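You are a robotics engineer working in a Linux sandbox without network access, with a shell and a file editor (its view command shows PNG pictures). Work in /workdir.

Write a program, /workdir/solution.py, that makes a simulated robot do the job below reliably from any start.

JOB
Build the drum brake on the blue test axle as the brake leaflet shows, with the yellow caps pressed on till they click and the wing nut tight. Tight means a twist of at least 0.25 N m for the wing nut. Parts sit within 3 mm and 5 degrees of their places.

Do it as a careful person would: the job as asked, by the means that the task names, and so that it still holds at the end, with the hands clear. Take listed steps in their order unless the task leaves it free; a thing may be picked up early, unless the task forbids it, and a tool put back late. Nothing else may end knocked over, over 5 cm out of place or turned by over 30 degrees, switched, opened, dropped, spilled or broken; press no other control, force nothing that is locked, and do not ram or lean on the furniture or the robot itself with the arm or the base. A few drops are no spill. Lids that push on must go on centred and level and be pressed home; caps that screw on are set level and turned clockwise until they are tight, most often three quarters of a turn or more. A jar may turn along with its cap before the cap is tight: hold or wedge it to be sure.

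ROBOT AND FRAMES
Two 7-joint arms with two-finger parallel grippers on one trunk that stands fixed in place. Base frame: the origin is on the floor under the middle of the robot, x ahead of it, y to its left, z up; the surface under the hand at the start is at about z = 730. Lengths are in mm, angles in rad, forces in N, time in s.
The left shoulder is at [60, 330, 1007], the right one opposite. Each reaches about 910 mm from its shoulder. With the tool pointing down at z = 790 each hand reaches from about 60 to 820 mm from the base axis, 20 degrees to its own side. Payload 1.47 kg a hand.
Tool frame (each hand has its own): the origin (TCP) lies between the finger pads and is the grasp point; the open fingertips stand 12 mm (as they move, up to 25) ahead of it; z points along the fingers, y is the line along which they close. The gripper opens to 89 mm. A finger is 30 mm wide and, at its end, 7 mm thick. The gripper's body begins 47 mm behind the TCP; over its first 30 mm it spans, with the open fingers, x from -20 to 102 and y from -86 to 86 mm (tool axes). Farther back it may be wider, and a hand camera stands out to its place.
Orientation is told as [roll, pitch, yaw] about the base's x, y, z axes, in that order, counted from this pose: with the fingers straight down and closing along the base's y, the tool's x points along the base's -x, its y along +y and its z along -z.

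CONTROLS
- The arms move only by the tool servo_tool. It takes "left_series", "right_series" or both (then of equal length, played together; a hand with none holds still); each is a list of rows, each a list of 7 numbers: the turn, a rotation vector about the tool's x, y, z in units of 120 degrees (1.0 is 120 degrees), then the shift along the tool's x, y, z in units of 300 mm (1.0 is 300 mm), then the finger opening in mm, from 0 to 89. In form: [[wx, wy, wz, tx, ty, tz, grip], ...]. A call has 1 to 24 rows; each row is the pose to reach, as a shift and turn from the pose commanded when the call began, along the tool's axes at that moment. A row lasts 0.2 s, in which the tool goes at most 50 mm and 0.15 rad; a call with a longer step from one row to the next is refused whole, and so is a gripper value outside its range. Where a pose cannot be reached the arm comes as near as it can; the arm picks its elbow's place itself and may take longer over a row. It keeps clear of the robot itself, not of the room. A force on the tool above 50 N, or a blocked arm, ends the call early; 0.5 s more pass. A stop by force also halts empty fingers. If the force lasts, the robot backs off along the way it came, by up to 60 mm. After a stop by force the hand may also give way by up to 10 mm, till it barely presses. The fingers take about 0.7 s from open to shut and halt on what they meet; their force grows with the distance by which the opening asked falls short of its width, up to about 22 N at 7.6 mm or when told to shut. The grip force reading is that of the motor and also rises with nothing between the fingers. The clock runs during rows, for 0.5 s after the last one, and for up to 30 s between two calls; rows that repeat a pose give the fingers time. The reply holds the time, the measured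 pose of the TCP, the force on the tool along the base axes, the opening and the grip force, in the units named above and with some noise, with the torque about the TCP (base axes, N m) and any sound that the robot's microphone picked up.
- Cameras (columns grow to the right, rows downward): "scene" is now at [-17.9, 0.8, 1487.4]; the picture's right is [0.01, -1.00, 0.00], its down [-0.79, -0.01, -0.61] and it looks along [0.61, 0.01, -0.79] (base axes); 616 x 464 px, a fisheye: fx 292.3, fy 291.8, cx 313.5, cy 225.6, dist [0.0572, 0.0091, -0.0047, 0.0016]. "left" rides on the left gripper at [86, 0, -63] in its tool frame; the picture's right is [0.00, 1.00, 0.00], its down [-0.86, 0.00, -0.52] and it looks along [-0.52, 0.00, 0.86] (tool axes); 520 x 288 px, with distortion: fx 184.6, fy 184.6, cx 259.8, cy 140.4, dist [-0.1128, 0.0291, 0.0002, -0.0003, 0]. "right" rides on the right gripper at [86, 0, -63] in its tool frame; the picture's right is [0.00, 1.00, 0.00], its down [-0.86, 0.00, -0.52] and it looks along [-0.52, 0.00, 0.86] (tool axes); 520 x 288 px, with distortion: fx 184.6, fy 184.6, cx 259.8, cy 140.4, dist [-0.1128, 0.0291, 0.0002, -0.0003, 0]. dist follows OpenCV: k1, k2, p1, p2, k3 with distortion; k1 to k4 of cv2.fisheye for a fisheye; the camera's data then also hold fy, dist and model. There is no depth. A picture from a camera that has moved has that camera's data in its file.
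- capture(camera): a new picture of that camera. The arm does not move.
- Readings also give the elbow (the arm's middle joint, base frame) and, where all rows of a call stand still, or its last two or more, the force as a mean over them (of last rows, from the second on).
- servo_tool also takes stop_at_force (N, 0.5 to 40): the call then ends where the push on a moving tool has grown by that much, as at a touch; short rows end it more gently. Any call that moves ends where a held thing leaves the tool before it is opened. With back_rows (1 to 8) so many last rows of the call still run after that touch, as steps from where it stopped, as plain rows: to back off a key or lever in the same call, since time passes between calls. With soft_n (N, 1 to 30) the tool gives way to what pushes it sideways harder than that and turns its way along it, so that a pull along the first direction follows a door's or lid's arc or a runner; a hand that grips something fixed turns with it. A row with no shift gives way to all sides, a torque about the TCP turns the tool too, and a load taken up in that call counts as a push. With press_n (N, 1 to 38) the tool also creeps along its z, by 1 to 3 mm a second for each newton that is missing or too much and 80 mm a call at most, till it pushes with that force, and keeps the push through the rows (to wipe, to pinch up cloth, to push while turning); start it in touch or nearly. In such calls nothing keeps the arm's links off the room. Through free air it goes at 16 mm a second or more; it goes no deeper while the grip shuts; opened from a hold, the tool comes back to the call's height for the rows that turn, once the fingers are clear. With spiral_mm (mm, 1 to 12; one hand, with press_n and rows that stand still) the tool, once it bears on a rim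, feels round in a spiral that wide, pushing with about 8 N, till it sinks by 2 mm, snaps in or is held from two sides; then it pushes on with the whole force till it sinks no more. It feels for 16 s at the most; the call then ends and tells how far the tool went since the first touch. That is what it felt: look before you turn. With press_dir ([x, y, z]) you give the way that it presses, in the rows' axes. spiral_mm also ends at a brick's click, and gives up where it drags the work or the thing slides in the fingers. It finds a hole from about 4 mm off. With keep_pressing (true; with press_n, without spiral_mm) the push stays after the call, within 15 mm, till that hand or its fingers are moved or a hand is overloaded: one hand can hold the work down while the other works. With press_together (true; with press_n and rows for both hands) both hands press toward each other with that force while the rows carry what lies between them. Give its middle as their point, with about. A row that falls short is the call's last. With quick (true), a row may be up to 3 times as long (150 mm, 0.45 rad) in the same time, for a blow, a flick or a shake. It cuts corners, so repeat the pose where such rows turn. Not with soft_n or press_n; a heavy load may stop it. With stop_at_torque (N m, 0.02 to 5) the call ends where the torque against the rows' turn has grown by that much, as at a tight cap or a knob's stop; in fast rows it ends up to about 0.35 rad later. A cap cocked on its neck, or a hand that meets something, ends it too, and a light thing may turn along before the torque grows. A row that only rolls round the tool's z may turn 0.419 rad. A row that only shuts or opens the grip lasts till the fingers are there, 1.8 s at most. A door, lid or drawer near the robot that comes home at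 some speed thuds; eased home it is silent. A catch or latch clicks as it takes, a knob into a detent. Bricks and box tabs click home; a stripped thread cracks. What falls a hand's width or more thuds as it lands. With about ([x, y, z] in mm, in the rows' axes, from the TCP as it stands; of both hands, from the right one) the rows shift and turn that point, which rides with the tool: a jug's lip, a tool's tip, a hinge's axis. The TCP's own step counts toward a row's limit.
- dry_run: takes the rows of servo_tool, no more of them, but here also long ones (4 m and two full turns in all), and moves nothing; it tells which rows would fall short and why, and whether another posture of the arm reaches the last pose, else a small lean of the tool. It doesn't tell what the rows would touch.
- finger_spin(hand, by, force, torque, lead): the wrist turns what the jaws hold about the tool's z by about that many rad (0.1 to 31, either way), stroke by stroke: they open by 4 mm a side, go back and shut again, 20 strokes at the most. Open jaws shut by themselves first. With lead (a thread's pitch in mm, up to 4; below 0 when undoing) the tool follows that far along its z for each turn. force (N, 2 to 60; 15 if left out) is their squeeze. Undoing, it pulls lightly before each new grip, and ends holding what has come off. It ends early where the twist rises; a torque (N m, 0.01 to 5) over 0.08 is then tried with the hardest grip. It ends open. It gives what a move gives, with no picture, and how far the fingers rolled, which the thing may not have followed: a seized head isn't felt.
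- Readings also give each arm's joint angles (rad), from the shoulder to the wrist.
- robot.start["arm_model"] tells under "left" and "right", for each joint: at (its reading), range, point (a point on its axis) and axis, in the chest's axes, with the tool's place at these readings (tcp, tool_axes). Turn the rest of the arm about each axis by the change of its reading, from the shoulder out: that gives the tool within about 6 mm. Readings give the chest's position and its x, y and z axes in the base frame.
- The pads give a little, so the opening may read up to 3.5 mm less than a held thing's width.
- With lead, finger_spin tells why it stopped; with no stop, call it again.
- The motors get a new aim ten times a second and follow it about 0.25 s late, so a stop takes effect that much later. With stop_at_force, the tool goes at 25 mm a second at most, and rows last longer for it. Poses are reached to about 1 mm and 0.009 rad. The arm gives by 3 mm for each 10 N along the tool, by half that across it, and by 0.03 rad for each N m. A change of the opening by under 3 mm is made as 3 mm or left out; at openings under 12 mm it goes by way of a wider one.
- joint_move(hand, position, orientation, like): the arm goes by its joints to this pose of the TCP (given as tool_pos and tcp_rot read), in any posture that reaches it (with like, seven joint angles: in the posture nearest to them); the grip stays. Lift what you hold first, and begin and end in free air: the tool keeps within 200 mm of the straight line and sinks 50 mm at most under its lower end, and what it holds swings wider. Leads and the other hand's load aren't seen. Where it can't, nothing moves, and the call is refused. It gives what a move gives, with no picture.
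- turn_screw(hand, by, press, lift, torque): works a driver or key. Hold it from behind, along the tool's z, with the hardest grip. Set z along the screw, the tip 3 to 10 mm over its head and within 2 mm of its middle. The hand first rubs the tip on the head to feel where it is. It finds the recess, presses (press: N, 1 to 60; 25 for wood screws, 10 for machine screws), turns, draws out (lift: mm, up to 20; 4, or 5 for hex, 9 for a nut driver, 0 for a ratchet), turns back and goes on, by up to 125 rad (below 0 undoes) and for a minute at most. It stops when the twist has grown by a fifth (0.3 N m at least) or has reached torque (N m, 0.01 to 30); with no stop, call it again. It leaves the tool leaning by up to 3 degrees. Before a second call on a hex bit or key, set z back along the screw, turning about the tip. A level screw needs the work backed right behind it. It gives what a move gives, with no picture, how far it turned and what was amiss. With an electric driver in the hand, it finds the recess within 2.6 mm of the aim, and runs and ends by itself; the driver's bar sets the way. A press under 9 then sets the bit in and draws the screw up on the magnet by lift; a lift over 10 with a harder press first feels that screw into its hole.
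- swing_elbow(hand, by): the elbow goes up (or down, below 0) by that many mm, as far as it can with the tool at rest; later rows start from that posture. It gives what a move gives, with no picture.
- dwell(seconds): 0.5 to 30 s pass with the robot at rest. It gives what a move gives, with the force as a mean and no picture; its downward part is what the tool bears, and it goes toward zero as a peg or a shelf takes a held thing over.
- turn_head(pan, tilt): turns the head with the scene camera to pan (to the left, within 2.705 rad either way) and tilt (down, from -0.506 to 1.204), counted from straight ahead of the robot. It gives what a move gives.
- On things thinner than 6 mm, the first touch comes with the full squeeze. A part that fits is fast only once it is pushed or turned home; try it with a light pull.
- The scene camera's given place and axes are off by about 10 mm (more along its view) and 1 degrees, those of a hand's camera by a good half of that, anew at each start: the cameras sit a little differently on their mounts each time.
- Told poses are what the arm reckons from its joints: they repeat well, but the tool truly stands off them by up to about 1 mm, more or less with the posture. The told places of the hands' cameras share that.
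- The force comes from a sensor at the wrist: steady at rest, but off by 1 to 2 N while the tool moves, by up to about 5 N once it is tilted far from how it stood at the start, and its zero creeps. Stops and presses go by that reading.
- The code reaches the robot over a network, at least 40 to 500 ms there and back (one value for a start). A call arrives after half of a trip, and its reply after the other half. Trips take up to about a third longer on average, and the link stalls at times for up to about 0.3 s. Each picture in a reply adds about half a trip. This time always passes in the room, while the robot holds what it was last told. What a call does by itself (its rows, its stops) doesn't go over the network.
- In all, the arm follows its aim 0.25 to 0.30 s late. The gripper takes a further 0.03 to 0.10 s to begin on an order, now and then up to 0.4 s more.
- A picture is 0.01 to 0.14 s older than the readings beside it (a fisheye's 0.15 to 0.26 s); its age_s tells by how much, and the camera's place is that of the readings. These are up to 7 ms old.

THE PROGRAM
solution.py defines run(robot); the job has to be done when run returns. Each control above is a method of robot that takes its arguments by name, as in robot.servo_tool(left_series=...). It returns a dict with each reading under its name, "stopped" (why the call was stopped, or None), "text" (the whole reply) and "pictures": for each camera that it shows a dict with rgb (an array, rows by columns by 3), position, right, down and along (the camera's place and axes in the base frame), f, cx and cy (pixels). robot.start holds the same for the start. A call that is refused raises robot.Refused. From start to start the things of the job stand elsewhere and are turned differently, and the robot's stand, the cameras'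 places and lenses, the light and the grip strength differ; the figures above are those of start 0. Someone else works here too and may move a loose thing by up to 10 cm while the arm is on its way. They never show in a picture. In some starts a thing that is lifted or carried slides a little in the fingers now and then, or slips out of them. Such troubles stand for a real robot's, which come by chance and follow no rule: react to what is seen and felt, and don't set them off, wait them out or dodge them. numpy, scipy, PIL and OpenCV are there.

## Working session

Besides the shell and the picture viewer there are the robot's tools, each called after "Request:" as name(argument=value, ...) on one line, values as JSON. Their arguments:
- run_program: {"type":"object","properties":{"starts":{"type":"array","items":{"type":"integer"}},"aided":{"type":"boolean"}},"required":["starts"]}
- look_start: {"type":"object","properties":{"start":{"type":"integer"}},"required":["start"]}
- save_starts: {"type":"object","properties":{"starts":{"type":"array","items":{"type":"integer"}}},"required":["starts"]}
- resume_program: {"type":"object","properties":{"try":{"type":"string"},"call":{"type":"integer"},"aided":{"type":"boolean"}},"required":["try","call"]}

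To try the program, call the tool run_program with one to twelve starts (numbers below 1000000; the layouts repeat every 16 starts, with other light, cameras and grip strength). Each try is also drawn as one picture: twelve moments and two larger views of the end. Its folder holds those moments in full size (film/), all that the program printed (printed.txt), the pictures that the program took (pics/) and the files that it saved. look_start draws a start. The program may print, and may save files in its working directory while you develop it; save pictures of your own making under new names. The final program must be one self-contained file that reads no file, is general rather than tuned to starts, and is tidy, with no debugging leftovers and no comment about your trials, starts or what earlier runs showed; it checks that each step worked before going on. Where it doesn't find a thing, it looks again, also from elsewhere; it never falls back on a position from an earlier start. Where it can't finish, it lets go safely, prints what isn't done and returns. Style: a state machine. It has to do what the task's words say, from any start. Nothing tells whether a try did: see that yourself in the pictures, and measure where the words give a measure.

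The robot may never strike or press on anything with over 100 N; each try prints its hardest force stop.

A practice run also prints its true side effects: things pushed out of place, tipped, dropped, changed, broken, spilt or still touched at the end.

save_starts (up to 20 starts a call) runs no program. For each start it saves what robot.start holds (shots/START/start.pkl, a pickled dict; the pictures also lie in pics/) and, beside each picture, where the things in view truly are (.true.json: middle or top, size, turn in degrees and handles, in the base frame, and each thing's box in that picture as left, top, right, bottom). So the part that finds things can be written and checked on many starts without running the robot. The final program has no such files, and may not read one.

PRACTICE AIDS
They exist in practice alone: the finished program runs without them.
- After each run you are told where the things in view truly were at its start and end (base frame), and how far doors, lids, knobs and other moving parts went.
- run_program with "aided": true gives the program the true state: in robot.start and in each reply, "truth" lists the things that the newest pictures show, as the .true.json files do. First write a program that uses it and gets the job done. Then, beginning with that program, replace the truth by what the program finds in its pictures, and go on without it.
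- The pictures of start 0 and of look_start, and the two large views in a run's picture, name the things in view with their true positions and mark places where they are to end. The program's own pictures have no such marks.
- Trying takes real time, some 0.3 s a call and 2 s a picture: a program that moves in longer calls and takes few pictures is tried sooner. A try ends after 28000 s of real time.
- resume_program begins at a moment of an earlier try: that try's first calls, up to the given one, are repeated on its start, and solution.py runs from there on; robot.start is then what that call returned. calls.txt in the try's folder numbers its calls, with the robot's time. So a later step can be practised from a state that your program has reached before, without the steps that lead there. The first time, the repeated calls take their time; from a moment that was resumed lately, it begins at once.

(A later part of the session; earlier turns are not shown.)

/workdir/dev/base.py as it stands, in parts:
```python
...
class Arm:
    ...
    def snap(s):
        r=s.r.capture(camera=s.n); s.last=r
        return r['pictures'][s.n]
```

```bash
cd /workdir; cat dev/p10_geom.py; cat dev/devfit.py; cat dev/P5.json | head -100
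```

```text
import math
from functools import cached_property

import cv2
import numpy as np
from scipy import ndimage
from scipy.spatial.transform import Rotation

# ---------------------------------------------------------------------------
# Geometry.  A pose is a 4 x 4 matrix; lengths are in mm, angles in rad.
# ---------------------------------------------------------------------------

PI = math.pi
DOWN = np.diag([-1.0, 1.0, -1.0])
UP = np.array([0.0, 0.0, 1.0])


def rad(degrees):
    return math.radians(degrees)


def wrap(angle, period=2 * PI):
    return (angle + period / 2) % period - period / 2


def unit(v):
    return v / np.maximum(np.linalg.norm(v, axis=-1, keepdims=True), 1e-9)


def turn(vector):
    return cv2.Rodrigues(np.array(vector, float))[0]


def rx(a):
    return turn([a, 0, 0])


def ry(a):
    return turn([0, a, 0])


def rz(a):
    return turn([0, 0, a])


def turn_vector(R):
    return Rotation.from_matrix(R).as_rotvec()


def pose(p=(0, 0, 0), R=None):
    T = np.eye(4)
    T[:3, 3] = p
    if R is not None:
        T[:3, :3] = R
    return T


def inv(T):
    return pose(-T[:3, :3].T @ T[:3, 3], T[:3, :3].T)


def apply(T, points):
    return np.asarray(points, float) @ T[:3, :3].T + T[:3, 3]


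def shifted(T, by):
    return pose(T[:3, 3] + by, T[:3, :3])


def heading(v):
    return math.atan2(v[1], v[0])


def tilt(T):
    return math.acos(np.clip(T[2, 2], -1, 1))


# ---------------------------------------------------------------------------
# Solids.  A shape knows its outline from any eye point and what hides it.
# ---------------------------------------------------------------------------

def along_segment(a, b, step):
    n = max(1, round(float(np.linalg.norm(b - a)) / step + 0.013))
    return a + (np.arange(n)[:, None] + 0.5) / n * (b - a)


def in_polygon(polygon, u, v):
    inside = np.zeros(u.shape, bool)
    for (u0, v0), (u1, v1) in zip(polygon, np.roll(polygon, -1, 0)):
        if v0 != v1:
            inside ^= ((v0 > v) != (v1 > v)) & (u < u0 + (v - v0) * (u1 - u0) / (v1 - v0))
    return inside


def sharp_corners(polygon):
    ahead = unit(np.roll(polygon, -1, 0) - polygon)
    return (ahead * np.roll(ahead, 1, 0)).sum(1) < math.cos(rad(35))


class Turned:
    """A counter-clockwise (radius, height) profile swept round z, in full or along an arc."""

    def __init__(self, tone, profile, at=(0, 0, 0), R=None, arc=None):
        self.tone, self.profile, self.T, self.arc = tone, np.array(profile, float), pose(at, R), arc

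    def corners(self):
        r, z = self.profile[:, 0].max(), self.profile[:, 1]
        a = np.linspace(*(self.arc or (0, 2 * PI)), 25)
        return np.array([[k * math.cos(t), k * math.sin(t), h] for t in a
                         for k in (r, self.profile[:, 0].min()) for h in (z.min(), z.max())])

    def covers(self, angle):
        return True if self.arc is None else (angle - self.arc[0]) % (2 * PI) < self.arc[1] - self.arc[0]

    def contains(self, p):
        return (in_polygon(self.profile, np.hypot(p[..., 0], p[..., 1]) + 1e-6, p[..., 2])
                & self.covers(np.arctan2(p[..., 1], p[..., 0])))

    def sides(self):
        return [(a, b) for a, b in zip(self.profile, np.roll(self.profile, -1, 0)) if a[0] + b[0] > 0]

    def ring(self, r, step):
        a0, a1 = self.arc or (0, 2 * PI)
        a = along_segment(np.array([a0]), np.array([a1]), min(step / max(r, 0.1), 0.6))[:, 0]
        return np.cos(a), np.sin(a)

    def creases(self, step):
        for (r, z), sharp in zip(self.profile, sharp_corners(self.profile)):
            if r > 0 and sharp:
                c, s = self.ring(r, step)
                yield np.c_[r * c, r * s, z + 0 * c], np.c_[-s, c, 0 * c]
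        for angle in self.arc or ():
            plane = np.array([[math.cos(angle), math.sin(angle), 0], [0, 0, 1]])
            for a, b in self.sides():
                p = along_segment(a, b, step) @ plane
                yield p, np.tile(unit(b - a) @ plane, (len(p), 1))

    def skin(self, step):
        for a, b in self.sides():
            d = unit(b - a)
            for r, z in along_segment(a, b, step):
                c, s = self.ring(r, step)
                yield np.c_[r * c, r * s, z + 0 * c], np.c_[d[1] * c, d[1] * s, -d[0] + 0 * c]

    def limbs(self, eye, step):
        """The lines along which the curved faces turn away from the eye."""
        rows = [np.c_[p, np.tile(unit(b - a), (len(p), 1))] for a, b in self.sides() if b[1] > a[1]
                for p in [along_segment(a, b, step)]]
        r, z, dr, dz = np.tile(np.vstack(rows), (2, 1)).T
        cosine = (r + dr * (eye[2] - z) / dz) / max(math.hypot(eye[0], eye[1]), 1e-6)
        angle = heading(eye) + np.repeat([1, -1], len(r) // 2) * np.arccos(np.clip(cosine, -1, 1))
        c, s = np.cos(angle), np.sin(angle)
        return np.c_[r * c, r * s, z], np.c_[dr * c, dr * s, dz], (np.abs(cosine) < 1) & self.covers(angle)


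class Slab:
    """A counter-clockwise outline drawn out along z."""

    def __init__(self, tone, outline, z0, z1, at=(0, 0, 0), R=None):
        self.tone, self.outline, self.z, self.T = tone, np.array(outline, float), (z0, z1), pose(at, R)

    def corners(self):
        return np.array([[x, y, z] for x, y in self.outline for z in self.z])

    def contains(self, p):
        return in_polygon(self.outline, p[..., 0], p[..., 1]) & (p[..., 2] > self.z[0]) & (p[..., 2] < self.z[1])

    def creases(self, step):
        for a, b, sharp in zip(self.outline, np.roll(self.outline, -1, 0), sharp_corners(self.outline)):
            lines = [(np.r_[a, z], np.r_[b, z]) for z in self.z]
            for u, v in lines + [(np.r_[a, self.z[0]], np.r_[a, self.z[1]])] * int(sharp):
                p = along_segment(u, v, step)
                yield p, np.tile(unit(v - u), (len(p), 1))

    def skin(self, step):
        low, high = self.outline.min(0), self.outline.max(0)
        x, y = np.meshgrid(*[along_segment(low[[k]], high[[k]], step)[:, 0] for k in (0, 1)])
        face = np.c_[x.ravel(), y.ravel()][in_polygon(self.outline, x.ravel(), y.ravel())]
        for z, sign in zip(self.z, (-1, 1)):
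            yield np.c_[face, np.full(len(face), z)], np.tile(sign * UP, (len(face), 1))
        for a, b in zip(self.outline, np.roll(self.outline, -1, 0)):
            d, p = unit(b - a), along_segment(a, b, step)
            for z in along_segment(np.array(self.z[:1]), np.array(self.z[1:]), step)[:, 0]:
                yield np.c_[p, np.full(len(p), z)], np.tile([d[1], -d[0], 0], (len(p), 1))

    def limbs(self, eye, step):
        return np.zeros((0, 3)), np.zeros((0, 3)), np.zeros(0, bool)


def rod(tone, r, z0, z1, bore=0.0, **where):
    return Turned(tone, [(bore, z0), (r, z0), (r, z1), (bore, z1)], **where)


def pin(tone, r, z0, z1, **where):
    """A rod with a ball end."""
    dome = [(r * math.cos(a), z1 - r + r * math.sin(a)) for a in np.radians([0, 30, 60])]
    return Turned(tone, [(0, z0), (r, z0), *dome, (0, z1)], **where)


def block(tone, x0, x1, y0, y1, z0, z1, **where):
    return Slab(tone, [(x0, y0), (x1, y0), (x1, y1), (x0, y1)], z0, z1, **where)


class Shape:
    CELL = 0.5

    def __init__(self, *solids, step=2.0):
        self.solids, self.step = solids, step
        corners = np.vstack([apply(s.T, s.corners()) for s in solids])
        self.low, self.high = corners.min(0), corners.max(0)
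        self.middle = (self.low + self.high) / 2
        self.radius = float(np.linalg.norm(corners - self.middle, axis=1).max())

    @cached_property
    def grid(self):
        """Which cells lie well inside the shape."""
        origin = self.low - 2 * self.CELL
        grid = np.zeros(np.ceil((self.high - origin) / self.CELL).astype(int) + 3, bool)
        for solid in self.solids:
            corners = (apply(solid.T, solid.corners()) - origin) / self.CELL
            box = tuple(slice(max(0, int(a) - 1), min(n, int(b) + 2))
                        for a, b, n in zip(corners.min(0), corners.max(0), grid.shape))
            cells = np.moveaxis(np.mgrid[box], 0, -1)
            grid[box] |= solid.contains(apply(inv(solid.T), origin + (cells + 0.5) * self.CELL))
        return ndimage.binary_erosion(grid)

    def filled(self, points):
        cells = np.floor((points - self.low) / self.CELL + 2).astype(int)
        cells = np.clip(cells, 0, np.array(self.grid.shape) - 1)
        return self.grid[cells[..., 0], cells[..., 1], cells[..., 2]]

    def hides(self, points, eye):
        """Which points the shape hides from the eye, all in the shape's own frame."""
        rays = unit(eye - points)
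        nearest = ((self.middle - points) * rays).sum(1)
        miss = np.linalg.norm(points + nearest[:, None] * rays - self.middle, axis=1)
        hidden = np.zeros(len(points), bool)
        near = np.flatnonzero((miss < self.radius) & (nearest > -self.radius))
        if len(near):
            steps = np.r_[np.arange(0, 12, 0.6), np.arange(12, 2 * self.radius, 1.2)]
            reach = np.maximum(nearest[near] - self.radius, 0)[:, None] + steps
            hidden[near] = self.filled(points[near, None] + reach[..., None] * rays[near, None]).any(1)
        return hidden

    def gathered(self, pieces):
        points, vectors, tones = [], [], []
        for solid in self.solids:
            for p, v in pieces(solid):
                points.append(apply(solid.T, p))
                vectors.append(v @ solid.T[:3, :3].T)
                tones += [solid.tone] * len(p)
        return np.vstack(points), np.vstack(vectors), np.array(tones)

    @cached_property
    def creases(self):
        return self.gathered(lambda solid: solid.creases(self.step))[:2]

    @cached_property
    def skin(self):
        """Points spread over the surface, with their normals and tones."""
        return self.gathered(lambda solid: solid.skin(1.3 * self.step))

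    def lines(self, eye):
        points, tangents = ([a] for a in self.creases)
        real = [np.ones(len(points[0]), bool)]
        for solid in self.solids:
            p, t, ok = solid.limbs(apply(inv(solid.T), eye), self.step)
            points.append(apply(solid.T, p))
            tangents.append(t @ solid.T[:3, :3].T)
            real.append(ok)
        return np.vstack(points), np.vstack(tangents), np.concatenate(real)

    def outline(self, eye):
        """Points and directions of all edges that the eye sees."""
        points, tangents, real = self.lines(eye)
        real[real] = ~self.hides(points[real], eye)
        return points[real], tangents[real]
# development: parametric multi-view fit (shape parameters, poses, camera mounts)
import json, glob
from p10_geom import *
NOM=pose([86,0,-63],np.stack([[0,1,0],[-0.8556,0,-0.5177],[-0.5177,0,0.8556]],1))
NOM[:3,:3]=Rotation.from_matrix(NOM[:3,:3]).as_matrix()
def dpose(v): return pose(v[:3],turn(np.array(v[3:6])))
class V:
    def __init__(s,f):
        d=json.load(open(f[:-4]+'.json')); s.name=f.split('/')[-1][:-4]; s.hand='left' if 'left' in s.name else 'right'
        s.T=pose(d['position'],Rotation.from_matrix(np.stack([d['right'],d['down'],d['along']],1)).as_matrix())
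        s.d=d; s.im=cv2.imread(f)[...,::-1].astype(np.float32); s.sm=cv2.GaussianBlur(s.im,(0,0),0.6)
    def cam(s,P): return s.T@dpose([P.get(s.hand+k,0)*w for k,w in zip(['x','y','z','a','b','c'],[1,1,1,.01,.01,.01])])
    def proj(s,X,P):
        Q=apply(inv(s.cam(P)),X); z=np.maximum(Q[:,2],1); x=Q[:,0]/z; y=Q[:,1]/z
        k1,k2,p1,p2,k3=s.d['dist']; k1+=P.get(s.hand+'k',0)*.01; r2=x*x+y*y; g=1+k1*r2+k2*r2*r2
        f=s.d['f']+P.get(s.hand+'f',0)
        uv=np.c_[f*(x*g+2*p1*x*y+p2*(r2+2*x*x))+s.d['cx']+P.get(s.hand+'u',0),f*(y*g+p1*(r2+2*y*y)+2*p2*x*y)+s.d['cy']+P.get(s.hand+'v',0)]
        uv[Q[:,2]<5]=-1e4
        return uv
    def ray(s,uv,P):
        K=np.array([[s.d['f'],0,s.d['cx']],[0,s.d['f'],s.d['cy']],[0,0,1]])
        n=cv2.undistortPointsIter(np.array(uv,float).reshape(-1,1,2),K,np.array(s.d['dist'],float),None,None,(3,50,1e-9))[:,0]
        return unit(np.c_[n,np.ones(len(n))]@s.cam(P)[:3,:3].T)
    def sample(s,uv): 
        sh=uv.shape[:-1]; u=uv.reshape(-1,2)
        return np.stack([ndimage.map_coordinates(s.sm[...,c],[u[:,1],u[:,0]],order=1,mode='nearest') for c in range(3)],-1).reshape(*sh,3)
    def free(s,uv):
        ok=(uv[:,0]>3)&(uv[:,0]<516)&(uv[:,1]>3)&(uv[:,1]<284)
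        if not hasattr(s,'dark'):
            d=(s.sm.max(2)<75).astype(np.uint8); d[:170]=0; d=cv2.morphologyEx(d,cv2.MORPH_OPEN,np.ones((7,7)))
            n,l=cv2.connectedComponents(d); keep=set(l[-3,90:440])-{0}
            s.dark=cv2.dilate(np.isin(l,list(keep)).astype(np.uint8),np.ones((9,9)))>0
        i=np.clip(uv,0,[519,287]).astype(int)
        return ok&~s.dark[i[:,1],i[:,0]]
def views(run,*names):
    return [V(glob.glob(f'/workdir/runs/{run}*/pics/{n:03d}_*.png')[0]) for n in names]
def edges(v,uv,n,L):
    o=np.arange(-L-1,L+1.01,0.25); t=np.c_[-n[:,1],n[:,0]]
    prof=sum(v.sample(uv[:,None]+o[None,:,None]*n[:,None]+k*t[:,None]) for k in(-1,0,1))/3
    g=np.linalg.norm(prof[:,4:]-prof[:,:-4],axis=2); o=o[2:-2]
    peak=(g[:,1:-1]>=g[:,:-2])&(g[:,1:-1]>g[:,2:]); 
    sc=np.where(peak,g[:,1:-1]/(g[:,1:-1]+8)*np.exp(-o[1:-1]**2/(2*(L/2)**2)),0)
    k=sc.argmax(1)+1; i=np.arange(len(k)); a,b,c=g[i,k-1],g[i,k],g[i,k+1]
    d=o[k]+0.25*np.clip(0.5*(a-c)/np.minimum(a-2*b+c,-1e-6),-1,1)
    w=np.where(sc.max(1)>0,b*b/(b*b+36),0)
    return d,w
def fit(items,P,free,Ls=(8,6,4,3,2,2,1.5,1.5),verbose=True):
    # items: (build(P)->(shape,T), views)
    for L in Ls:
        rows=[];res=[];ws=[]
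        for build,vs in items:
            sh,T=build(P); per={}
            for k in free:
                Q=dict(P); Q[k]=P.get(k,0)+1e-3; per[k]=(Q,)+build(Q)
            for v in vs:
                eye=apply(inv(T),v.cam(P)[:3,3]); p,t,ok=sh.lines(eye); ok[ok]=~sh.hides(p[ok],eye)
                uv=v.proj(apply(T,p),P); ok&=v.free(uv)
                if ok.sum()<5: continue
                tt=v.proj(apply(T,p+0.1*t),P)-uv; ln=np.linalg.norm(tt,axis=1); ok&=ln>0.03; tt=unit(tt); n=np.c_[-tt[:,1],tt[:,0]][ok]; uv=uv[ok]
                d,w=edges(v,uv,n,L); w=w/(1+(d/(0.4*L))**2)*np.minimum(1,ln[ok]*10*sh.step/2)
                J=np.zeros((len(d),len(free)))
                for j,k in enumerate(free):
                    Q,s2,T2=per[k]
                    p2=p if s2 is sh else s2.lines(eye)[0]
                    if len(p2)==len(p): J[:,j]=((v.proj(apply(T2,p2[ok]),Q)-uv)*n).sum(1)/1e-3
                rows.append(J);res.append(d);ws.append(w)
        J=np.vstack(rows);d=np.concatenate(res);w=np.concatenate(ws)
        H=J.T@(J*w[:,None])+np.eye(len(free))*0.02
        x=np.linalg.solve(H,J.T@(w*d))
        for k,dx in zip(free,x): P[k]=P.get(k,0)+dx
    rms=np.sqrt((w*d*d).sum()/w.sum()); sd=np.sqrt(np.diag(np.linalg.inv(H)))*rms*2
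    if verbose: print('rms %.3f n %d w %.2f'%(rms,len(d),w.mean()),' '.join('%s=%.2f(%.2f)'%(k,P[k],e) for k,e in zip(free,sd)))
    return P
def overlay(build,v,P,sc=4,size=None,dots=True):
    sh,T=build(P); eye=apply(inv(T),v.cam(P)[:3,3]); p,t=sh.outline(eye); uv=v.proj(apply(T,p),P)
    lo=np.clip(uv.min(0)-8,0,[500,270]).astype(int); hi=np.clip(uv.max(0)+8,lo+10,[520,288]).astype(int)
    if size: sc=min(size[0]/(hi[0]-lo[0]),size[1]/(hi[1]-lo[1]))
    im=(255*(v.im[lo[1]:hi[1],lo[0]:hi[0],::-1]/255)**0.8).astype(np.uint8); im=cv2.resize(im,None,fx=sc,fy=sc,interpolation=cv2.INTER_CUBIC)
    if dots:
        for u in (uv-lo+0.5)*sc-0.5: cv2.circle(im,(int(u[0]*16),int(u[1]*16)),14,(0,255,0),-1,cv2.LINE_AA,4)
    cv2.putText(im,v.name,(4,14),0,0.45,(255,255,255),1)
    return im
def sheet(ims,cols,out='/workdir/pics/m.png'):
    H=max(i.shape[0] for i in ims); W=max(i.shape[1] for i in ims)
    g=np.zeros(((len(ims)+cols-1)//cols*H,cols*W,3),np.uint8)
    for k,i in enumerate(ims): g[k//cols*H:k//cols*H+i.shape[0],k%cols*W:k%cols*W+i.shape[1]]=i
    cv2.imwrite(out,g)
def tri(obs,P):
    A=np.zeros((3,3)); b=np.zeros(3)
    for v,uv in obs:
        d=v.ray(uv,P)[0]; M=np.eye(3)-np.outer(d,d); A+=M; b+=M@v.cam(P)[:3,3]
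    return np.linalg.solve(A,b)
{"leftx": -3.8672085348832366, "lefty": 0.6759845781322601, "leftz": 9.857692722171713, "lefta": 0.11877494095381444, "leftb": -1.0221328109269823, "leftc": 0.6161619853537041, "rightx": -5.935722990413431, "righty": -3.4804861722712204, "rightz": 12.349775488409534, "righta": -0.7564499171458712, "rightb": 0.4290609637440121, "rightc": 0.08769912626527758, "x0": -61.20916465765464, "x1": 90.99900532258458, "hw": 56.878470616723725, "bh": 8, "br": 17.617309417874402, "bz": 29.46893519100003, "ar": 5.769452206723037, "az": 107.985391160855, "px": 77.93934362674077, "pr": 7.84118093485364, "pz": 29.32456578727323, "qr": 3.8980067969227385, "qz": 46.069283673773946, "sx0": -49.998530449562566, "sx1": 79.97518230617246, "sy": 45.963694170843546, "sr": 5.818239577778147, "sz": 11.72247629484745, "sa": 0.005118971147928716, "bx": 459.84502669227794, "by": 50.03644624999273, "bt": 0, "byaw": -90.06265374064172, "pR": 65.78322530574741, "pt": 5.058880882369706, "hr": 13.696634646409848, "hz": 15.855684107654678, "hb": 6.311048935807769, "cy": -42.37826400512917, "cr": 10.749327063721466, "cb": 6.943805434520518, "cz": 6.33773545661291, "ax": 13.016929606299243, "ay": 42.082881842497336, "kr": 6.975446907052237, "kz": 10.438994481025663, "nz": 38.70659441506599, "nr": 3.886236562888284, "lx": 78.35646519356038, "lr": 9.213719451474544, "lb": 4.3758432251161254, "lz": 5.522005502655009, "lw": 7.705380065589534, "Px": 355.4124461976116, "Py": 270.53669146830026, "Pyaw": 96.74517622492368, "dR": 62.11100153436388, "dr": 56.81190706511562, "dz": 38.74626234982303, "Hr": 14.805761006901026, "Hb": 6.470309790446566, "Hz": 51.41346355664646, "sw": 5.451575220815908, "s0": 33.3044859031356, "H0": 30.49690420840859, "Dx": 564.0715448707889, "Dy": 300.0762489616306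, "Dyaw": -95.47840348004463, "pi_": 63.61925051063448, "pl": 7.669608247328876, "lt": 5.6966216455731695, "s1": 38.597520144535714, "Bx": 13, "By": 42, "Br": 9.459401776488306, "Bb": 4.436539684464324, "Bz": 21.63369122438172, "w0": 34.027254631534234, "w1": 9.25583007197376, "wz0": -0.5949674490111653, "r0": 48.0634032772052, "r1": 50.839388032587046, "rz1": 21.552454825888454, "l1": 54.80137498274435, "lz0": 1.1746330630718766, "lz1": 19.543424551448204, "a0": -73.876872954574, "a1": 56.99642691902921, "la0": -64.19081060521349, "la1": 50.05456536338708, "wa1": 61.243537100659104, "Qx": 33.90271487904587, "Qy": 21.92095106755384, "Qr": 2.1991831324517523, "Qz": 21.870906534145064, "Cr": 4.791153521451463, "Cz": 13.57074106219264, "t0": 5.2512186614074645, "ty0": -49.948148812776935, "ty1": -33.153769824628206, "tx1": 11.159224212933236, "tx2": 13.92500526426958, "ty2": -48.63220804626292, "tz": 18.744401859168484, "S1x": 343.4012682467478, "S1y": -51.87365167420695, "S1a": 180.3090015929648, "S2x": 362.45811821971563, "S2y": -178.62845770156642, "S2a": -5.095919077938804, "cam.r": 5.4977071487565805, "cam.z0": 22.483639796827475, "cam.cr": 9.572072448637913, "cam.z1": 23.081685641436668, "cam.hw": 9.623102531317235, "cam.ht": 3.5545250544336264, "cam.z2": 43.56920997634202, "cam.X": 375.0694089595968, "cam.Y": 115.82937212095591, "cam.Z": 730, "cam.A": 74.63036619057499, "cam.RX": 0, "cam.RY": 0, "slv.r": 10.831314278510673, "slv.b": 6.50202284694976, "slv.h": 27.686518155024483, "slv.X": 590.273332795193, "slv.Y": 21.496377998825412, "slv.Z": 730, "slv.A": 0.13144443348688056, "slv.RX": 0, "slv.RY": 0, "cap.r": 7.2190645768339925, "cap.h": 12.051287527913802, "cap.c": 1.9419647676953613, "cap.d": 2.3962450695372, "cap.X": 376.08965946082867, "cap.Y": -319.16955911523075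, "cap.Z": 730, "cap.A": 0.23918663200717774, "cap.RX": 0, "cap.RY": 0, "nut.r": 11.35455504644268, "nut.b": 6.228382433269088, "nut.h": 10.811652629435242, "nut.t": 1.9842072826649142, "nut.x0": 11.399715057913264, "nut.x1": 20.982553800663975, "nut.z1": 11.872079038911822, "nut.x2": 23.96782809430299, "nut.z2": 20.927466477191548, "nut.x3": 22.40421610368566, "nut.z3": 25.590448357014026, "nut.x4": 16.59776143154074, "nut.z4": 24.831634382727565, "nut.x5": 9.552498838261977, "nut.z5": 10.870086317566999, "nut.X": 595.7115067423653, "nut.Y": -310.86595602500273, "nut.Z": 730.729476922089, "nut.A": 91.78021613771037, "nut.RX": -0.8233867343091451, "nut.RY": 2.678262659298013, "spr.r": 4.596986183609569, "spr.l": 23.609350295929872, "spr.ex": 34.10635579410329, "spr.er": 5.453877758907422, "spr.eb": 3.188473743176133, "spr.et": 0.9801318838249278, "spr.X": 451.52239614041486, "spr.Y": -276.3678693399014, "spr.Z": 744.8113944314986, "spr.A": -153.3132791771744, "spr.RX": 0.29755879715755307, "spr.RY": 0.13055415674499254, "lnk.ex": 13.020358172235849, "lnk.er": 8.551371203303502, "lnk.eb": 4.73913508168678, "lnk.hw": 6.0138844312457485, "lnk.t": 2.4744393640969253, "lnk.pr": 3.4676661160546907, "lnk.pz": 4.862846336759293, "lnk.sr": 6.691321544944813, "lnk.X": 523.0437272033545, "lnk.Y": -154.29018117854778, "lnk.Z": 748, "lnk.A": -90.68845718589142, "lnk.RX": 0, "lnk.RY": 0, "wsh.r": 14.743871660841373, "wsh.b": 6.614253620891062, "wsh.t": 2.462065155889641, "wsh.pr": 4.852813546709742, "wsh.pz": 4.7690538211854, "wsh.X": 523.9034680154888, "wsh.Y": -91.18027290657119, "wsh.Z": 748, "wsh.A": -91.05537700947848, "wsh.RX": 0, "wsh.RY": 0, "brd.hx": 112.09258812438159, "brd.hy": 87.77912150835498, "brd.t": 9.116024150845227, "brd.sx": -73.35349995173242, "brd.sy": 63.21775435707205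, "brd.sr": 15.051552260019388, "brd.sb": 7.069351043716221, "brd.sz": 33.949584151284256, "brd.X": 522.7986815108362, "brd.Y": -179.47544849033645, "brd.Z": 730, "brd.A": -90.65286032582333, "brd.RX": 0, "brd.RY": 0}
```

View /workdir/start0/pics/000_scene.png

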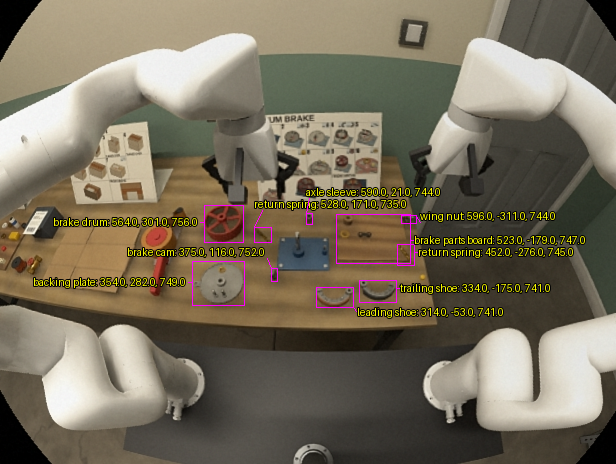

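```bash
cd /workdir; ls runs runs/*/ pics; ls shots/0 shots/0/pics; cat shots/0/pics/000_scene.true.json | head -c 3000
```

```text
pics:
m.png
m2.png
m3.png
m4.png
ov0.png
ov1.png
ov2.png
ov3.png

runs:
002_start1
003_start2
004_start2
005_start0
006_start0
007_start0
008_start0

runs/002_start1/:
pics

runs/003_start2/:
calls.txt
film
film.png
pics
printed.txt
solution.py

runs/004_start2/:
calls.txt
film
film.png
pics
printed.txt
solution.py

runs/005_start0/:
calls.txt
film
film.png
pics
printed.txt
solution.py

runs/006_start0/:
calls.txt
film
film.png
pics
printed.txt
solution.py

runs/007_start0/:
calls.txt
film
film.png
pics
printed.txt
solution.py

runs/008_start0/:
calls.txt
film
film.png
pics
printed.txt
solution.py
shots/0:
pics
start.pkl

shots/0/pics:
000_left.json
000_left.png
000_left.true.json
000_right.json
000_right.png
000_right.true.json
000_scene.json
000_scene.png
000_scene.true.json
{"time_s": 0.0, "things": [{"name": "backing plate", "centre": [354.0, 282.0, 749.0], "size": [154.0, 131.0, 38.0], "yaw": 97.0, "tilt": 0, "foot_top_z": [730.0, 768.0], "box": [192, 261, 244, 305]}, {"name": "brake cam", "centre": [375.0, 116.0, 752.0], "size": [20.0, 20.0, 44.0], "yaw": 75.0, "tilt": 0, "foot_top_z": [730.0, 774.0], "box": [271, 268, 277, 281]}, {"name": "leading shoe", "centre": [314.0, -53.0, 741.0], "size": [52.0, 102.0, 22.0], "yaw": -180.0, "tilt": 0, "foot_top_z": [730.0, 752.0], "box": [316, 287, 353, 307]}, {"name": "trailing shoe", "centre": [334.0, -175.0, 741.0], "size": [52.0, 102.0, 22.0], "yaw": -5.0, "tilt": 0, "foot_top_z": [730.0, 752.0], "box": [359, 280, 396, 302]}, {"name": "return spring", "centre": [528.0, 171.0, 735.0], "size": [79.0, 11.0, 10.0], "yaw": 45.0, "tilt": 0, "foot_top_z": [730.0, 740.0], "box": [254, 227, 271, 242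]}, {"name": "return spring", "centre": [452.0, -276.0, 745.0], "size": [79.0, 11.0, 10.0], "yaw": -153.0, "tilt": 0, "foot_top_z": [740.0, 750.0], "box": [397, 244, 414, 265]}, {"name": "link plate", "centre": [523.0, -154.0, 749.0], "size": [43.0, 17.0, 3.0], "yaw": -91.0, "tilt": 0, "foot_top_z": [748.0, 751.0]}, {"name": "axle sleeve", "centre": [590.0, 21.0, 744.0], "size": [22.0, 22.0, 28.0], "yaw": 95.0, "tilt": 0, "foot_top_z": [730.0, 758.0], "box": [306, 213, 312, 224]}, {"name": "brake drum", "centre": [564.0, 301.0, 756.0], "size": [125.0, 125.0, 52.0], "yaw": -96.0, "tilt": 0, "foot_top_z": [730.0, 782.0], "box": [204, 205, 243, 242]}, {"name": "axle washer", "centre": [524.0, -91.0, 749.0], "size": [30.0, 30.0, 2.0], "yaw": -91.0, "tilt": 0, "foot_top_z": [748.0, 750.0]}, {"name": "pin cap", "centre": [674.0, -294.0, 736.0], "size": [15.0, 15.0, 12.0], "yaw": -129.0, "tilt": 0, "foot_top_z": [730.0, 742.0]}, {"name": "pin cap", "centre": [376.0, -319.0, 736.0], "size": [15.0, 15.0, 12.0], "yaw": 67.0, "tilt": 0, "foot_top_z": [730.0, 742.0]}, {"name": "wing nut", "centre": [596.0, -311.0, 744.0], "size": [50.0, 23.0, 25.0], "yaw": 92.0, "tilt": 6, "foot_top_z": [728.0, 759.0], "box": [401, 215, 416, 223]}, {"name": "brake parts board", "centre": [523.0, -179.0, 747.0], "size": [224.0, 176.0, 34.0], "yaw": -91.0, "tilt": 0, "foot_top_z": [730.0, 764.0], "box": [336, 214, 410, 263]}]}
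```

```bash
cd /workdir; sed -i 's/r=s.r.capture(camera=s.n); s.last=r/r=s.r.capture(camera=s.n); s.cap=r/' dev/base.py; cat dev/base.py dev/ex6.py > solution.py
```

```text
(no output)
```

Request:
run_program(starts=[0])

```text
start 0: the program ran to its end; ended at 69 s after 68 calls; force stops 0; side effects: none; picture: runs/009_start0/film.png
truly, at the start (base frame, mm): backing plate middle [354.0, 282.0, 749.0], turned 97.0 degrees; brake cam middle [375.0, 116.0, 752.0], turned 75.0 degrees; leading shoe middle [314.0, -53.0, 741.0], turned -180.0 degrees; trailing shoe middle [334.0, -175.0, 741.0], turned -5.0 degrees; return spring middle [528.0, 171.0, 735.0], turned 45.0 degrees; return spring middle [452.0, -276.0, 745.0], turned -153.0 degrees; link plate middle [523.0, -154.0, 749.0], turned -91.0 degrees; axle sleeve middle [590.0, 21.0, 744.0], turned 95.0 degrees; brake drum middle [564.0, 301.0, 756.0], turned -96.0 degrees; axle washer middle [524.0, -91.0, 749.0], turned -91.0 degrees; pin cap middle [674.0, -294.0, 736.0], turned -129.0 degrees; pin cap middle [376.0, -319.0, 736.0], turned 67.0 degrees; wing nut middle [596.0, -311.0, 744.0], turned 92.0 degrees; brake parts board middle [523.0, -179.0, 747.0], turned -91.0 degrees
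truly, at the end (base frame, mm): backing plate middle [354.0, 282.0, 749.0], turned 97.0 degrees; brake cam middle [375.0, 116.0, 752.0], turned 75.0 degrees; leading shoe middle [314.0, -53.0, 741.0], turned -180.0 degrees; trailing shoe middle [334.0, -175.0, 741.0], turned -5.0 degrees; return spring middle [528.0, 171.0, 735.0], turned 45.0 degrees; return spring middle [452.0, -276.0, 745.0], turned -153.0 degrees; link plate middle [523.0, -154.0, 749.0], turned -91.0 degrees; axle sleeve middle [590.0, 21.0, 744.0], turned 95.0 degrees; brake drum middle [564.0, 301.0, 756.0], turned -96.0 degrees; axle washer middle [524.0, -91.0, 749.0], turned -91.0 degrees; pin cap middle [674.0, -294.0, 736.0], turned -129.0 degrees; pin cap middle [376.0, -319.0, 736.0], turned 67.0 degrees; wing nut middle [596.0, -311.0, 744.0], turned 92.0 degrees; brake parts board middle [523.0, -179.0, 747.0], turned -91.0 degrees; brake leaflet middle [769.0, -9.0, 863.0], turned -86.0 degrees; red tape gun middle [443.0, 492.0, 759.0], turned 5.0 degrees
truly, parts that move: brown carton right bottom flap turns from 90 (shut) to 0 (open) degrees: -0 at the start, -0 to -0 on the way, -0 at the end
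2.07 -3.42 -6.99]
  cam [-0.37 -0.34 -0.24] [-0.72 -2.52 -4.96] [ 86.55  -0.33 -62.81]
  zero [ 0.28 -0.34 -0.06] [-2.07 -3.42 -4.99]
  corr [ 0.68 -0.04  0.24] [0.34 4.46 3.01]
  corr [-1.22 -0.34  0.14] [-1.54 -2.57  3.01]
  corr [0.08 0.86 0.04] [-1.54 -2.57  3.01]
  corr [ 0.08 -0.24 -0.06] [ 7.23  6.15 -6.01]
  down [ 0.08 -0.24 -0.16] [ 7.23  6.15 -6.01]
  down [ 0.18 -0.44 -0.16] [ 7.23  6.15 -6.01]
  down [ 0.28 -0.54 -0.16] [ 7.23  6.15 -6.01]
  down [ 0.18 -0.24 -0.06] [ 7.23  6.15 -6.01]
move [-0.08 -0.31 -0.08] [-0.82 -1.82 -2.48]
  dwell [ 0.12 -0.31  0.22] [ 1.82 -0.82 -0.48]
  dwell [ 0.12 -0.31  0.22] [ 1.82 -0.82 -0.48]
  cam [ 0.08 -0.63  0.23] [ 3.13 -1.28  0.53] [ 85.7    0.1  -63.01]
  zero [ 0.12 -0.31  0.22] [ 1.82 -0.82 -0.48]
  corr [ 0.12 -0.31  0.22] [ 1.82 -0.82 -0.48]
  corr [-0.08  0.59  0.02] [-7.61  0.15 -0.47]
  corr [-0.08 -0.01  0.12] [ 1.82 -0.82 -0.48]
  corr [-0.18 -0.21 -0.08] [ 1.82 -0.82 -0.48]
  down [-0.08 -0.21 -0.28] [ 1.82 -0.82 -0.48]
  down [-0.18 -0.31 -0.38] [ 1.82 -0.82 -0.48]
  down [-0.18 -0.61 -0.48] [ 1.82 -0.82 -0.48]
  down [-0.08 -0.61 -0.38] [ 1.82 -0.82 -0.48]
move [-0.28 -0.47  0.79] [-0.16 -1.99 -2.31]
  dwell [-0.18 -0.37  0.69] [-2.23 -2.83 -4.31]
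  dwell [-0.18 -0.37  0.79] [-2.23 -2.83 -4.31]
  cam [-0.29 -0.12  0.6 ] [-0.49 -3.45 -2.61] [ 86.24  -0.12 -62.82]
  zero [-0.18 -0.37  0.79] [-2.23 -2.83 -4.31]
  corr [-0.08 -0.37 -0.51] [-1.62  5.14  4.68]
  corr [ 0.32  0.53 -0.11] [ 6.82 -2.55 -4.32]
  corr [ 0.12 -0.07 -0.21] [-2.22 -2.84  4.69]
  corr [ 0.42 -0.27 -0.41] [-1.59  5.14 -4.32]
  down [ 0.12 -0.57  0.79] [-1.59  5.14 -4.32]
  down [ 0.02 -0.07  0.29] [-1.6   5.14 -2.32]
  down [ 0.22 -0.27  0.29] [-1.59  5.14 -4.32]
  down [ 0.22 -0.17  0.39] [-1.59  5.14 -4.32]
move [ 0.89 -0.93  0.01] [2.74 1.21 0.63]
  dwell [ 0.39 -0.83 -0.19] [ 3.66  1.62 -0.37]
  dwell [ 0.39 -0.83 -0.19] [ 3.66  1.62 -0.37]
  cam [-0.01 -0.8   0.02] [4.46 1.2  0.1 ] [ 86.19  -0.36 -63.21]
  zero [ 0.39 -0.83 -0.19] [ 3.66  1.62 -0.37]
  corr [0.19 0.47 1.31] [-5.79  0.73 -1.38]
  corr [-0.71  0.17 -1.09] [ 2.74  1.21 -0.37]
  corr [0.29 0.07 0.01] [ 2.74  1.21 -0.37]
  corr [0.19 0.17 0.01] [-6.22 -8.21 -1.35]
  down [0.09 0.57 0.51] [-4.39 -7.4  -1.36]
  down [-0.11  0.17  0.61] [-6.22 -8.21 -1.35]
  down [-0.11  0.27  0.41] [-6.22 -8.21 -1.35]
  down [0.09 0.37 0.51] [-6.22 -8.21 -1.35]
{'stopped': None, 'text': 'every row is in reach', 'every row is in reach': '', 'pictures': {}}
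every row is in reach
```

```bash
cd /workdir; head -32 runs/009_start0/printed.txt; cat dev/c5.py | head -80
```

```text
move [ 0.29 -0.17  0.02] [-2.62 -1.07 -5.05]
  dwell [-0.01 -0.27 -0.38] [-0.77 -1.84 -2.06]
  dwell [-0.01 -0.27 -0.38] [-0.77 -1.84 -2.06]
  cam [-0.13 -0.15 -0.49] [ 0.5  -1.92 -0.59] [ 86.06  -0.14 -62.9 ]
  zero [-0.01 -0.27 -0.38] [-0.77 -1.84 -2.06]
  corr [ 0.09 -0.37  0.82] [-0.77 -1.84 -2.06]
  corr [-0.01  0.83 -0.38] [-0.77 -1.84 -2.06]
  corr [ 0.09 -0.27 -0.08] [-0.09  7.62  6.93]
  corr [ 0.09 -0.37  0.02] [-0.77 -1.84 -2.06]
  down [ 0.09 -0.27  0.62] [-0.77 -1.84 -2.06]
  down [-0.11  0.03  0.42] [-0.77 -1.84 -2.06]
  down [-0.31 -0.07  0.12] [-0.77 -1.84 -2.06]
  down [-0.01  0.03  0.02] [-0.77 -1.84 -2.06]
move [ 0.08 -0.34 -0.16] [-2.07 -3.43 -2.99]
  dwell [ 0.18 -0.44 -0.06] [-2.07 -3.42 -6.99]
  dwell [ 0.28 -0.34 -0.06] [-2.07 -3.42 -6.99]
  cam [-0.37 -0.34 -0.24] [-0.72 -2.52 -4.96] [ 86.55  -0.33 -62.81]
  zero [ 0.28 -0.34 -0.06] [-2.07 -3.42 -4.99]
  corr [ 0.68 -0.04  0.24] [0.34 4.46 3.01]
  corr [-1.22 -0.34  0.14] [-1.54 -2.57  3.01]
  corr [0.08 0.86 0.04] [-1.54 -2.57  3.01]
  corr [ 0.08 -0.24 -0.06] [ 7.23  6.15 -6.01]
  down [ 0.08 -0.24 -0.16] [ 7.23  6.15 -6.01]
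  down [ 0.18 -0.44 -0.16] [ 7.23  6.15 -6.01]
  down [ 0.28 -0.54 -0.16] [ 7.23  6.15 -6.01]
  down [ 0.18 -0.24 -0.06] [ 7.23  6.15 -6.01]
move [-0.08 -0.31 -0.08] [-0.82 -1.82 -2.48]
  dwell [ 0.12 -0.31  0.22] [ 1.82 -0.82 -0.48]
  dwell [ 0.12 -0.31  0.22] [ 1.82 -0.82 -0.48]
  cam [ 0.08 -0.63  0.23] [ 3.13 -1.28  0.53] [ 85.7    0.1  -63.01]
  zero [ 0.12 -0.31  0.22] [ 1.82 -0.82 -0.48]
  corr [ 0.12 -0.31  0.22] [ 1.82 -0.82 -0.48]
from c2 import *
import sys
P.update(json.load(open('P4.json')))
def job(name,keys,fn,p,vs,free6=False,fix=()):
    P.update({name+k:v for k,v in keys.items()}); ks=[name+k for k in keys]
    g=functools.lru_cache(64)(lambda *a:fn(**dict(zip(keys,a))))
    for k,v in zip(['X','Y','Z','A','RX','RY'],p): P[name+k]=v
    b=lambda P:(g(*[P[k] for k in ks]),pose([P[name+'X'],P[name+'Y'],P[name+'Z']],rz(rad(P[name+'A']))@ry(rad(P[name+'RY']))@rx(rad(P[name+'RX']))))
    ps=[name+k for k in (['X','Y','Z','A','RX','RY'] if free6 else ['X','Y','A'])]
    fit([(b,vs)],P,ps,Ls=(5,4,3),verbose=False)
    fit([(b,vs)],P,ps+[k for k in ks if k[len(name):] not in fix],Ls=(3,3,2,2,1.5,1.5))
    return [overlay(b,v,P,size=(260,240)) for v in vs[:6]]
ims=[]
ims+=job('cam.',dict(r=6,z0=20,cr=10,z1=22,hw=10,ht=4,z2=44),lambda r,z0,cr,z1,hw,ht,z2:Shape(rod('s',r,0,z0),rod('s',cr,z0,z1),block('s',-ht,ht,-hw,hw,z1,z2),step=1),[375,116,730,75,0,0],views('006',62,67)+views('005',160,273,281,285,277,223,21,26,6)+views('006',57))
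ims+=job('slv.',dict(r=11,b=6.5,h=28),lambda r,b,h:Shape(rod('s',r,0,h,b),step=1),[590,21,730,0,0,0],views('005',209,214,205,120,146,151,293,297,16,26))
ims+=job('cap.',dict(r=7.5,h=12,c=1.5,d=1.5),lambda r,h,c,d:Shape(Turned('y',[(0,0),(r,0),(r,h-d),(r-c,h),(0,h)]),step=1),[376,-319,730,0,0,0],views('005',193,197,189,112,102,107,93)+views('006',91,96))
def nut(r,b,h,t,x0,x1,z1,x2,z2,x3,z3,x4,z4,x5,z5):
    w=[(x0,2),(x1,z1),(x2,z2),(x3,z3),(x4,z4),(x5,z5)]
    return Shape(rod('s',r,0,h,b),*[Slab('s',w,-t,t,R=rz(a)@rx(PI/2)) for a in(0,PI)],step=1)
ims+=job('nut.',dict(r=11.5,b=6,h=11,t=2.2,x0=10,x1=23,z1=13,x2=25,z2=21,x3=22,z3=25,x4=16,z4=24,x5=9,z5=11),nut,[596,-310,731.2,92,0,6],views('005',172,176,181,168)+views('006',81,86)+views('005',102,97,120),free6=True)
ims+=job('spr.',dict(r=5,l=24,ex=34,er=5.5,eb=3.3,et=.8),lambda r,l,ex,er,eb,et:Shape(rod('y',r,-l,l,R=ry(PI/2)),*[rod('y',er,-et,et,eb,at=(x,0,0)) for x in(-ex,ex)],step=1),[452,-276,745,-153,0,0],views('005',97,102,107,112,93)+views('006',91)+views('005',197),free6=True)
ims+=job('lnk.',dict(ex=13,er=8.5,eb=4.5,hw=6,t=3,pr=3.5,pz=6,sr=7),lambda ex,er,eb,hw,t,pr,pz,sr:Shape(block('d',-6,6,-hw,hw,0,t),*[s for x in(-ex,ex) for s in(rod('d',er,0,t,eb,at=(x,0,0)),rod('w',pr,0,pz,at=(x,0,0)),rod('w',sr,-8,0,at=(x,0,0)))],step=1),[523,-154,748,-91,0,0],views('005',125,129,138,151)+views('006',71,76)+views('005',134,120,160,146))
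ims+=job('wsh.',dict(r=15,b=6.5,t=2.5,pr=5,pz=5),lambda r,b,t,pr,pz:Shape(rod('y',r,0,t,b),rod('w',pr,0,pz),step=1),[524,-91,748,-91,0,0],views('005',151,155,160,125)+views('006',71,76)+views('005',134,120,146))
sheet(ims,6)
ims=job('brd.',dict(hx=112,hy=88,t=10,sx=-73,sy=62,sr=15,sb=7,sz=34),lambda hx,hy,t,sx,sy,sr,sb,sz:Shape(block('w',-hx,hx,-hy,hy,0,t),rod('w',sr,t,sz,sb,at=(sx,sy,0)),step=2),[523,-179,730,-91,0,0],views('005',146,151,155,205,120,138,6,11,16)+views('006',71,76))
sheet(ims,6,'/workdir/pics/m2.png')
json.dump(P,open('P5.json','w'))
```

```bash
cd /workdir; ls runs/005_start0/pics runs/006_start0/pics runs/007_start0/pics runs/003_start2/pics runs/004_start2/pics | grep -v json | tr '\n' ' '; cat dev/mont.py; cat dev/crop.py
```

```text
runs/003_start2/pics: 000_left.png 000_right.png 000_scene.png 005_right.png 007_right.png 009_right.png 012_right.png 014_right.png 016_right.png 019_right.png 021_right.png 023_right.png 026_right.png 028_right.png 030_right.png 033_right.png  runs/004_start2/pics: 000_left.png 000_right.png 000_scene.png 005_right.png 007_right.png 010_right.png 012_right.png 014_right.png 018_right.png 020_right.png 023_right.png 025_right.png 027_right.png 032_right.png 035_right.png 037_right.png  runs/005_start0/pics: 000_left.png 000_right.png 000_scene.png 006_right.png 011_right.png 016_right.png 021_right.png 026_right.png 035_right.png 040_right.png 045_right.png 050_right.png 055_right.png 064_right.png 069_right.png 074_right.png 079_right.png 084_right.png 093_right.png 097_right.png 102_right.png 107_right.png 112_right.png 120_right.png 125_right.png 129_right.png 134_right.png 138_right.png 146_right.png 151_right.png 155_right.png 160_right.png 168_right.png 172_right.png 176_right.png 181_right.png 189_right.png 193_right.png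 197_right.png 205_right.png 209_right.png 214_right.png 223_left.png 227_left.png 231_left.png 235_left.png 240_left.png 248_left.png 252_left.png 256_left.png 261_left.png 265_left.png 273_left.png 277_left.png 281_left.png 285_left.png 293_left.png 297_left.png 301_left.png  runs/006_start0/pics: 000_left.png 000_right.png 000_scene.png 006_right.png 012_right.png 018_right.png 024_right.png 030_right.png 036_right.png 042_right.png 052_right.png 057_right.png 062_right.png 067_right.png 071_right.png 076_right.png 081_right.png 086_right.png 091_right.png 096_right.png 101_right.png 111_right.png 113_right.png 116_right.png 118_right.png 120_right.png 123_right.png 125_right.png 128_right.png 130_right.png  runs/007_start0/pics: 000_left.png 000_right.png 000_scene.png import sys, cv2, numpy as np
out=sys.argv[1]; cols=int(sys.argv[2]); sc=float(sys.argv[3]); fs=sys.argv[4:]
ims=[]
for f in fs:
    im=cv2.imread(f); im=cv2.resize(im,None,fx=sc,fy=sc,interpolation=cv2.INTER_CUBIC if sc>1 else cv2.INTER_AREA)
    cv2.putText(im,f.split('/')[-1][:-4],(4,14),0,0.45,(0,255,0),1)
    ims.append(im)
H=max(i.shape[0] for i in ims); W=max(i.shape[1] for i in ims)
rows=(len(ims)+cols-1)//cols
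g=np.zeros((rows*H,cols*W,3),np.uint8)
for k,i in enumerate(ims): g[k//cols*H:k//cols*H+i.shape[0],k%cols*W:k%cols*W+i.shape[1]]=i
cv2.imwrite(out,g)
import sys, cv2, numpy as np, glob
# crop.py out run cols scale  name:x:y:w:h ...
out,run,cols,sc=sys.argv[1],sys.argv[2],int(sys.argv[3]),float(sys.argv[4])
ims=[]
for a in sys.argv[5:]:
    n,x,y,w,h=a.split(':'); x,y,w,h=map(int,(x,y,w,h))
    f=glob.glob(f'/workdir/runs/{run}*/pics/{n}*.png')[0]
    im=cv2.imread(f); im=cv2.getRectSubPix(im,(w,h),(x,y))
    im=(255*(im/255.)**0.8).astype(np.uint8)
    im=cv2.resize(im,None,fx=sc,fy=sc,interpolation=cv2.INTER_LANCZOS4); cv2.putText(im,n,(4,14),0,0.45,(0,255,0),1); ims.append(im)
H=max(i.shape[0] for i in ims); W=max(i.shape[1] for i in ims)
g=np.zeros(((len(ims)+cols-1)//cols*H,cols*W,3),np.uint8)
for k,i in enumerate(ims): g[k//cols*H:k//cols*H+i.shape[0],k%cols*W:k%cols*W+i.shape[1]]=i
cv2.imwrite(out,g)
```

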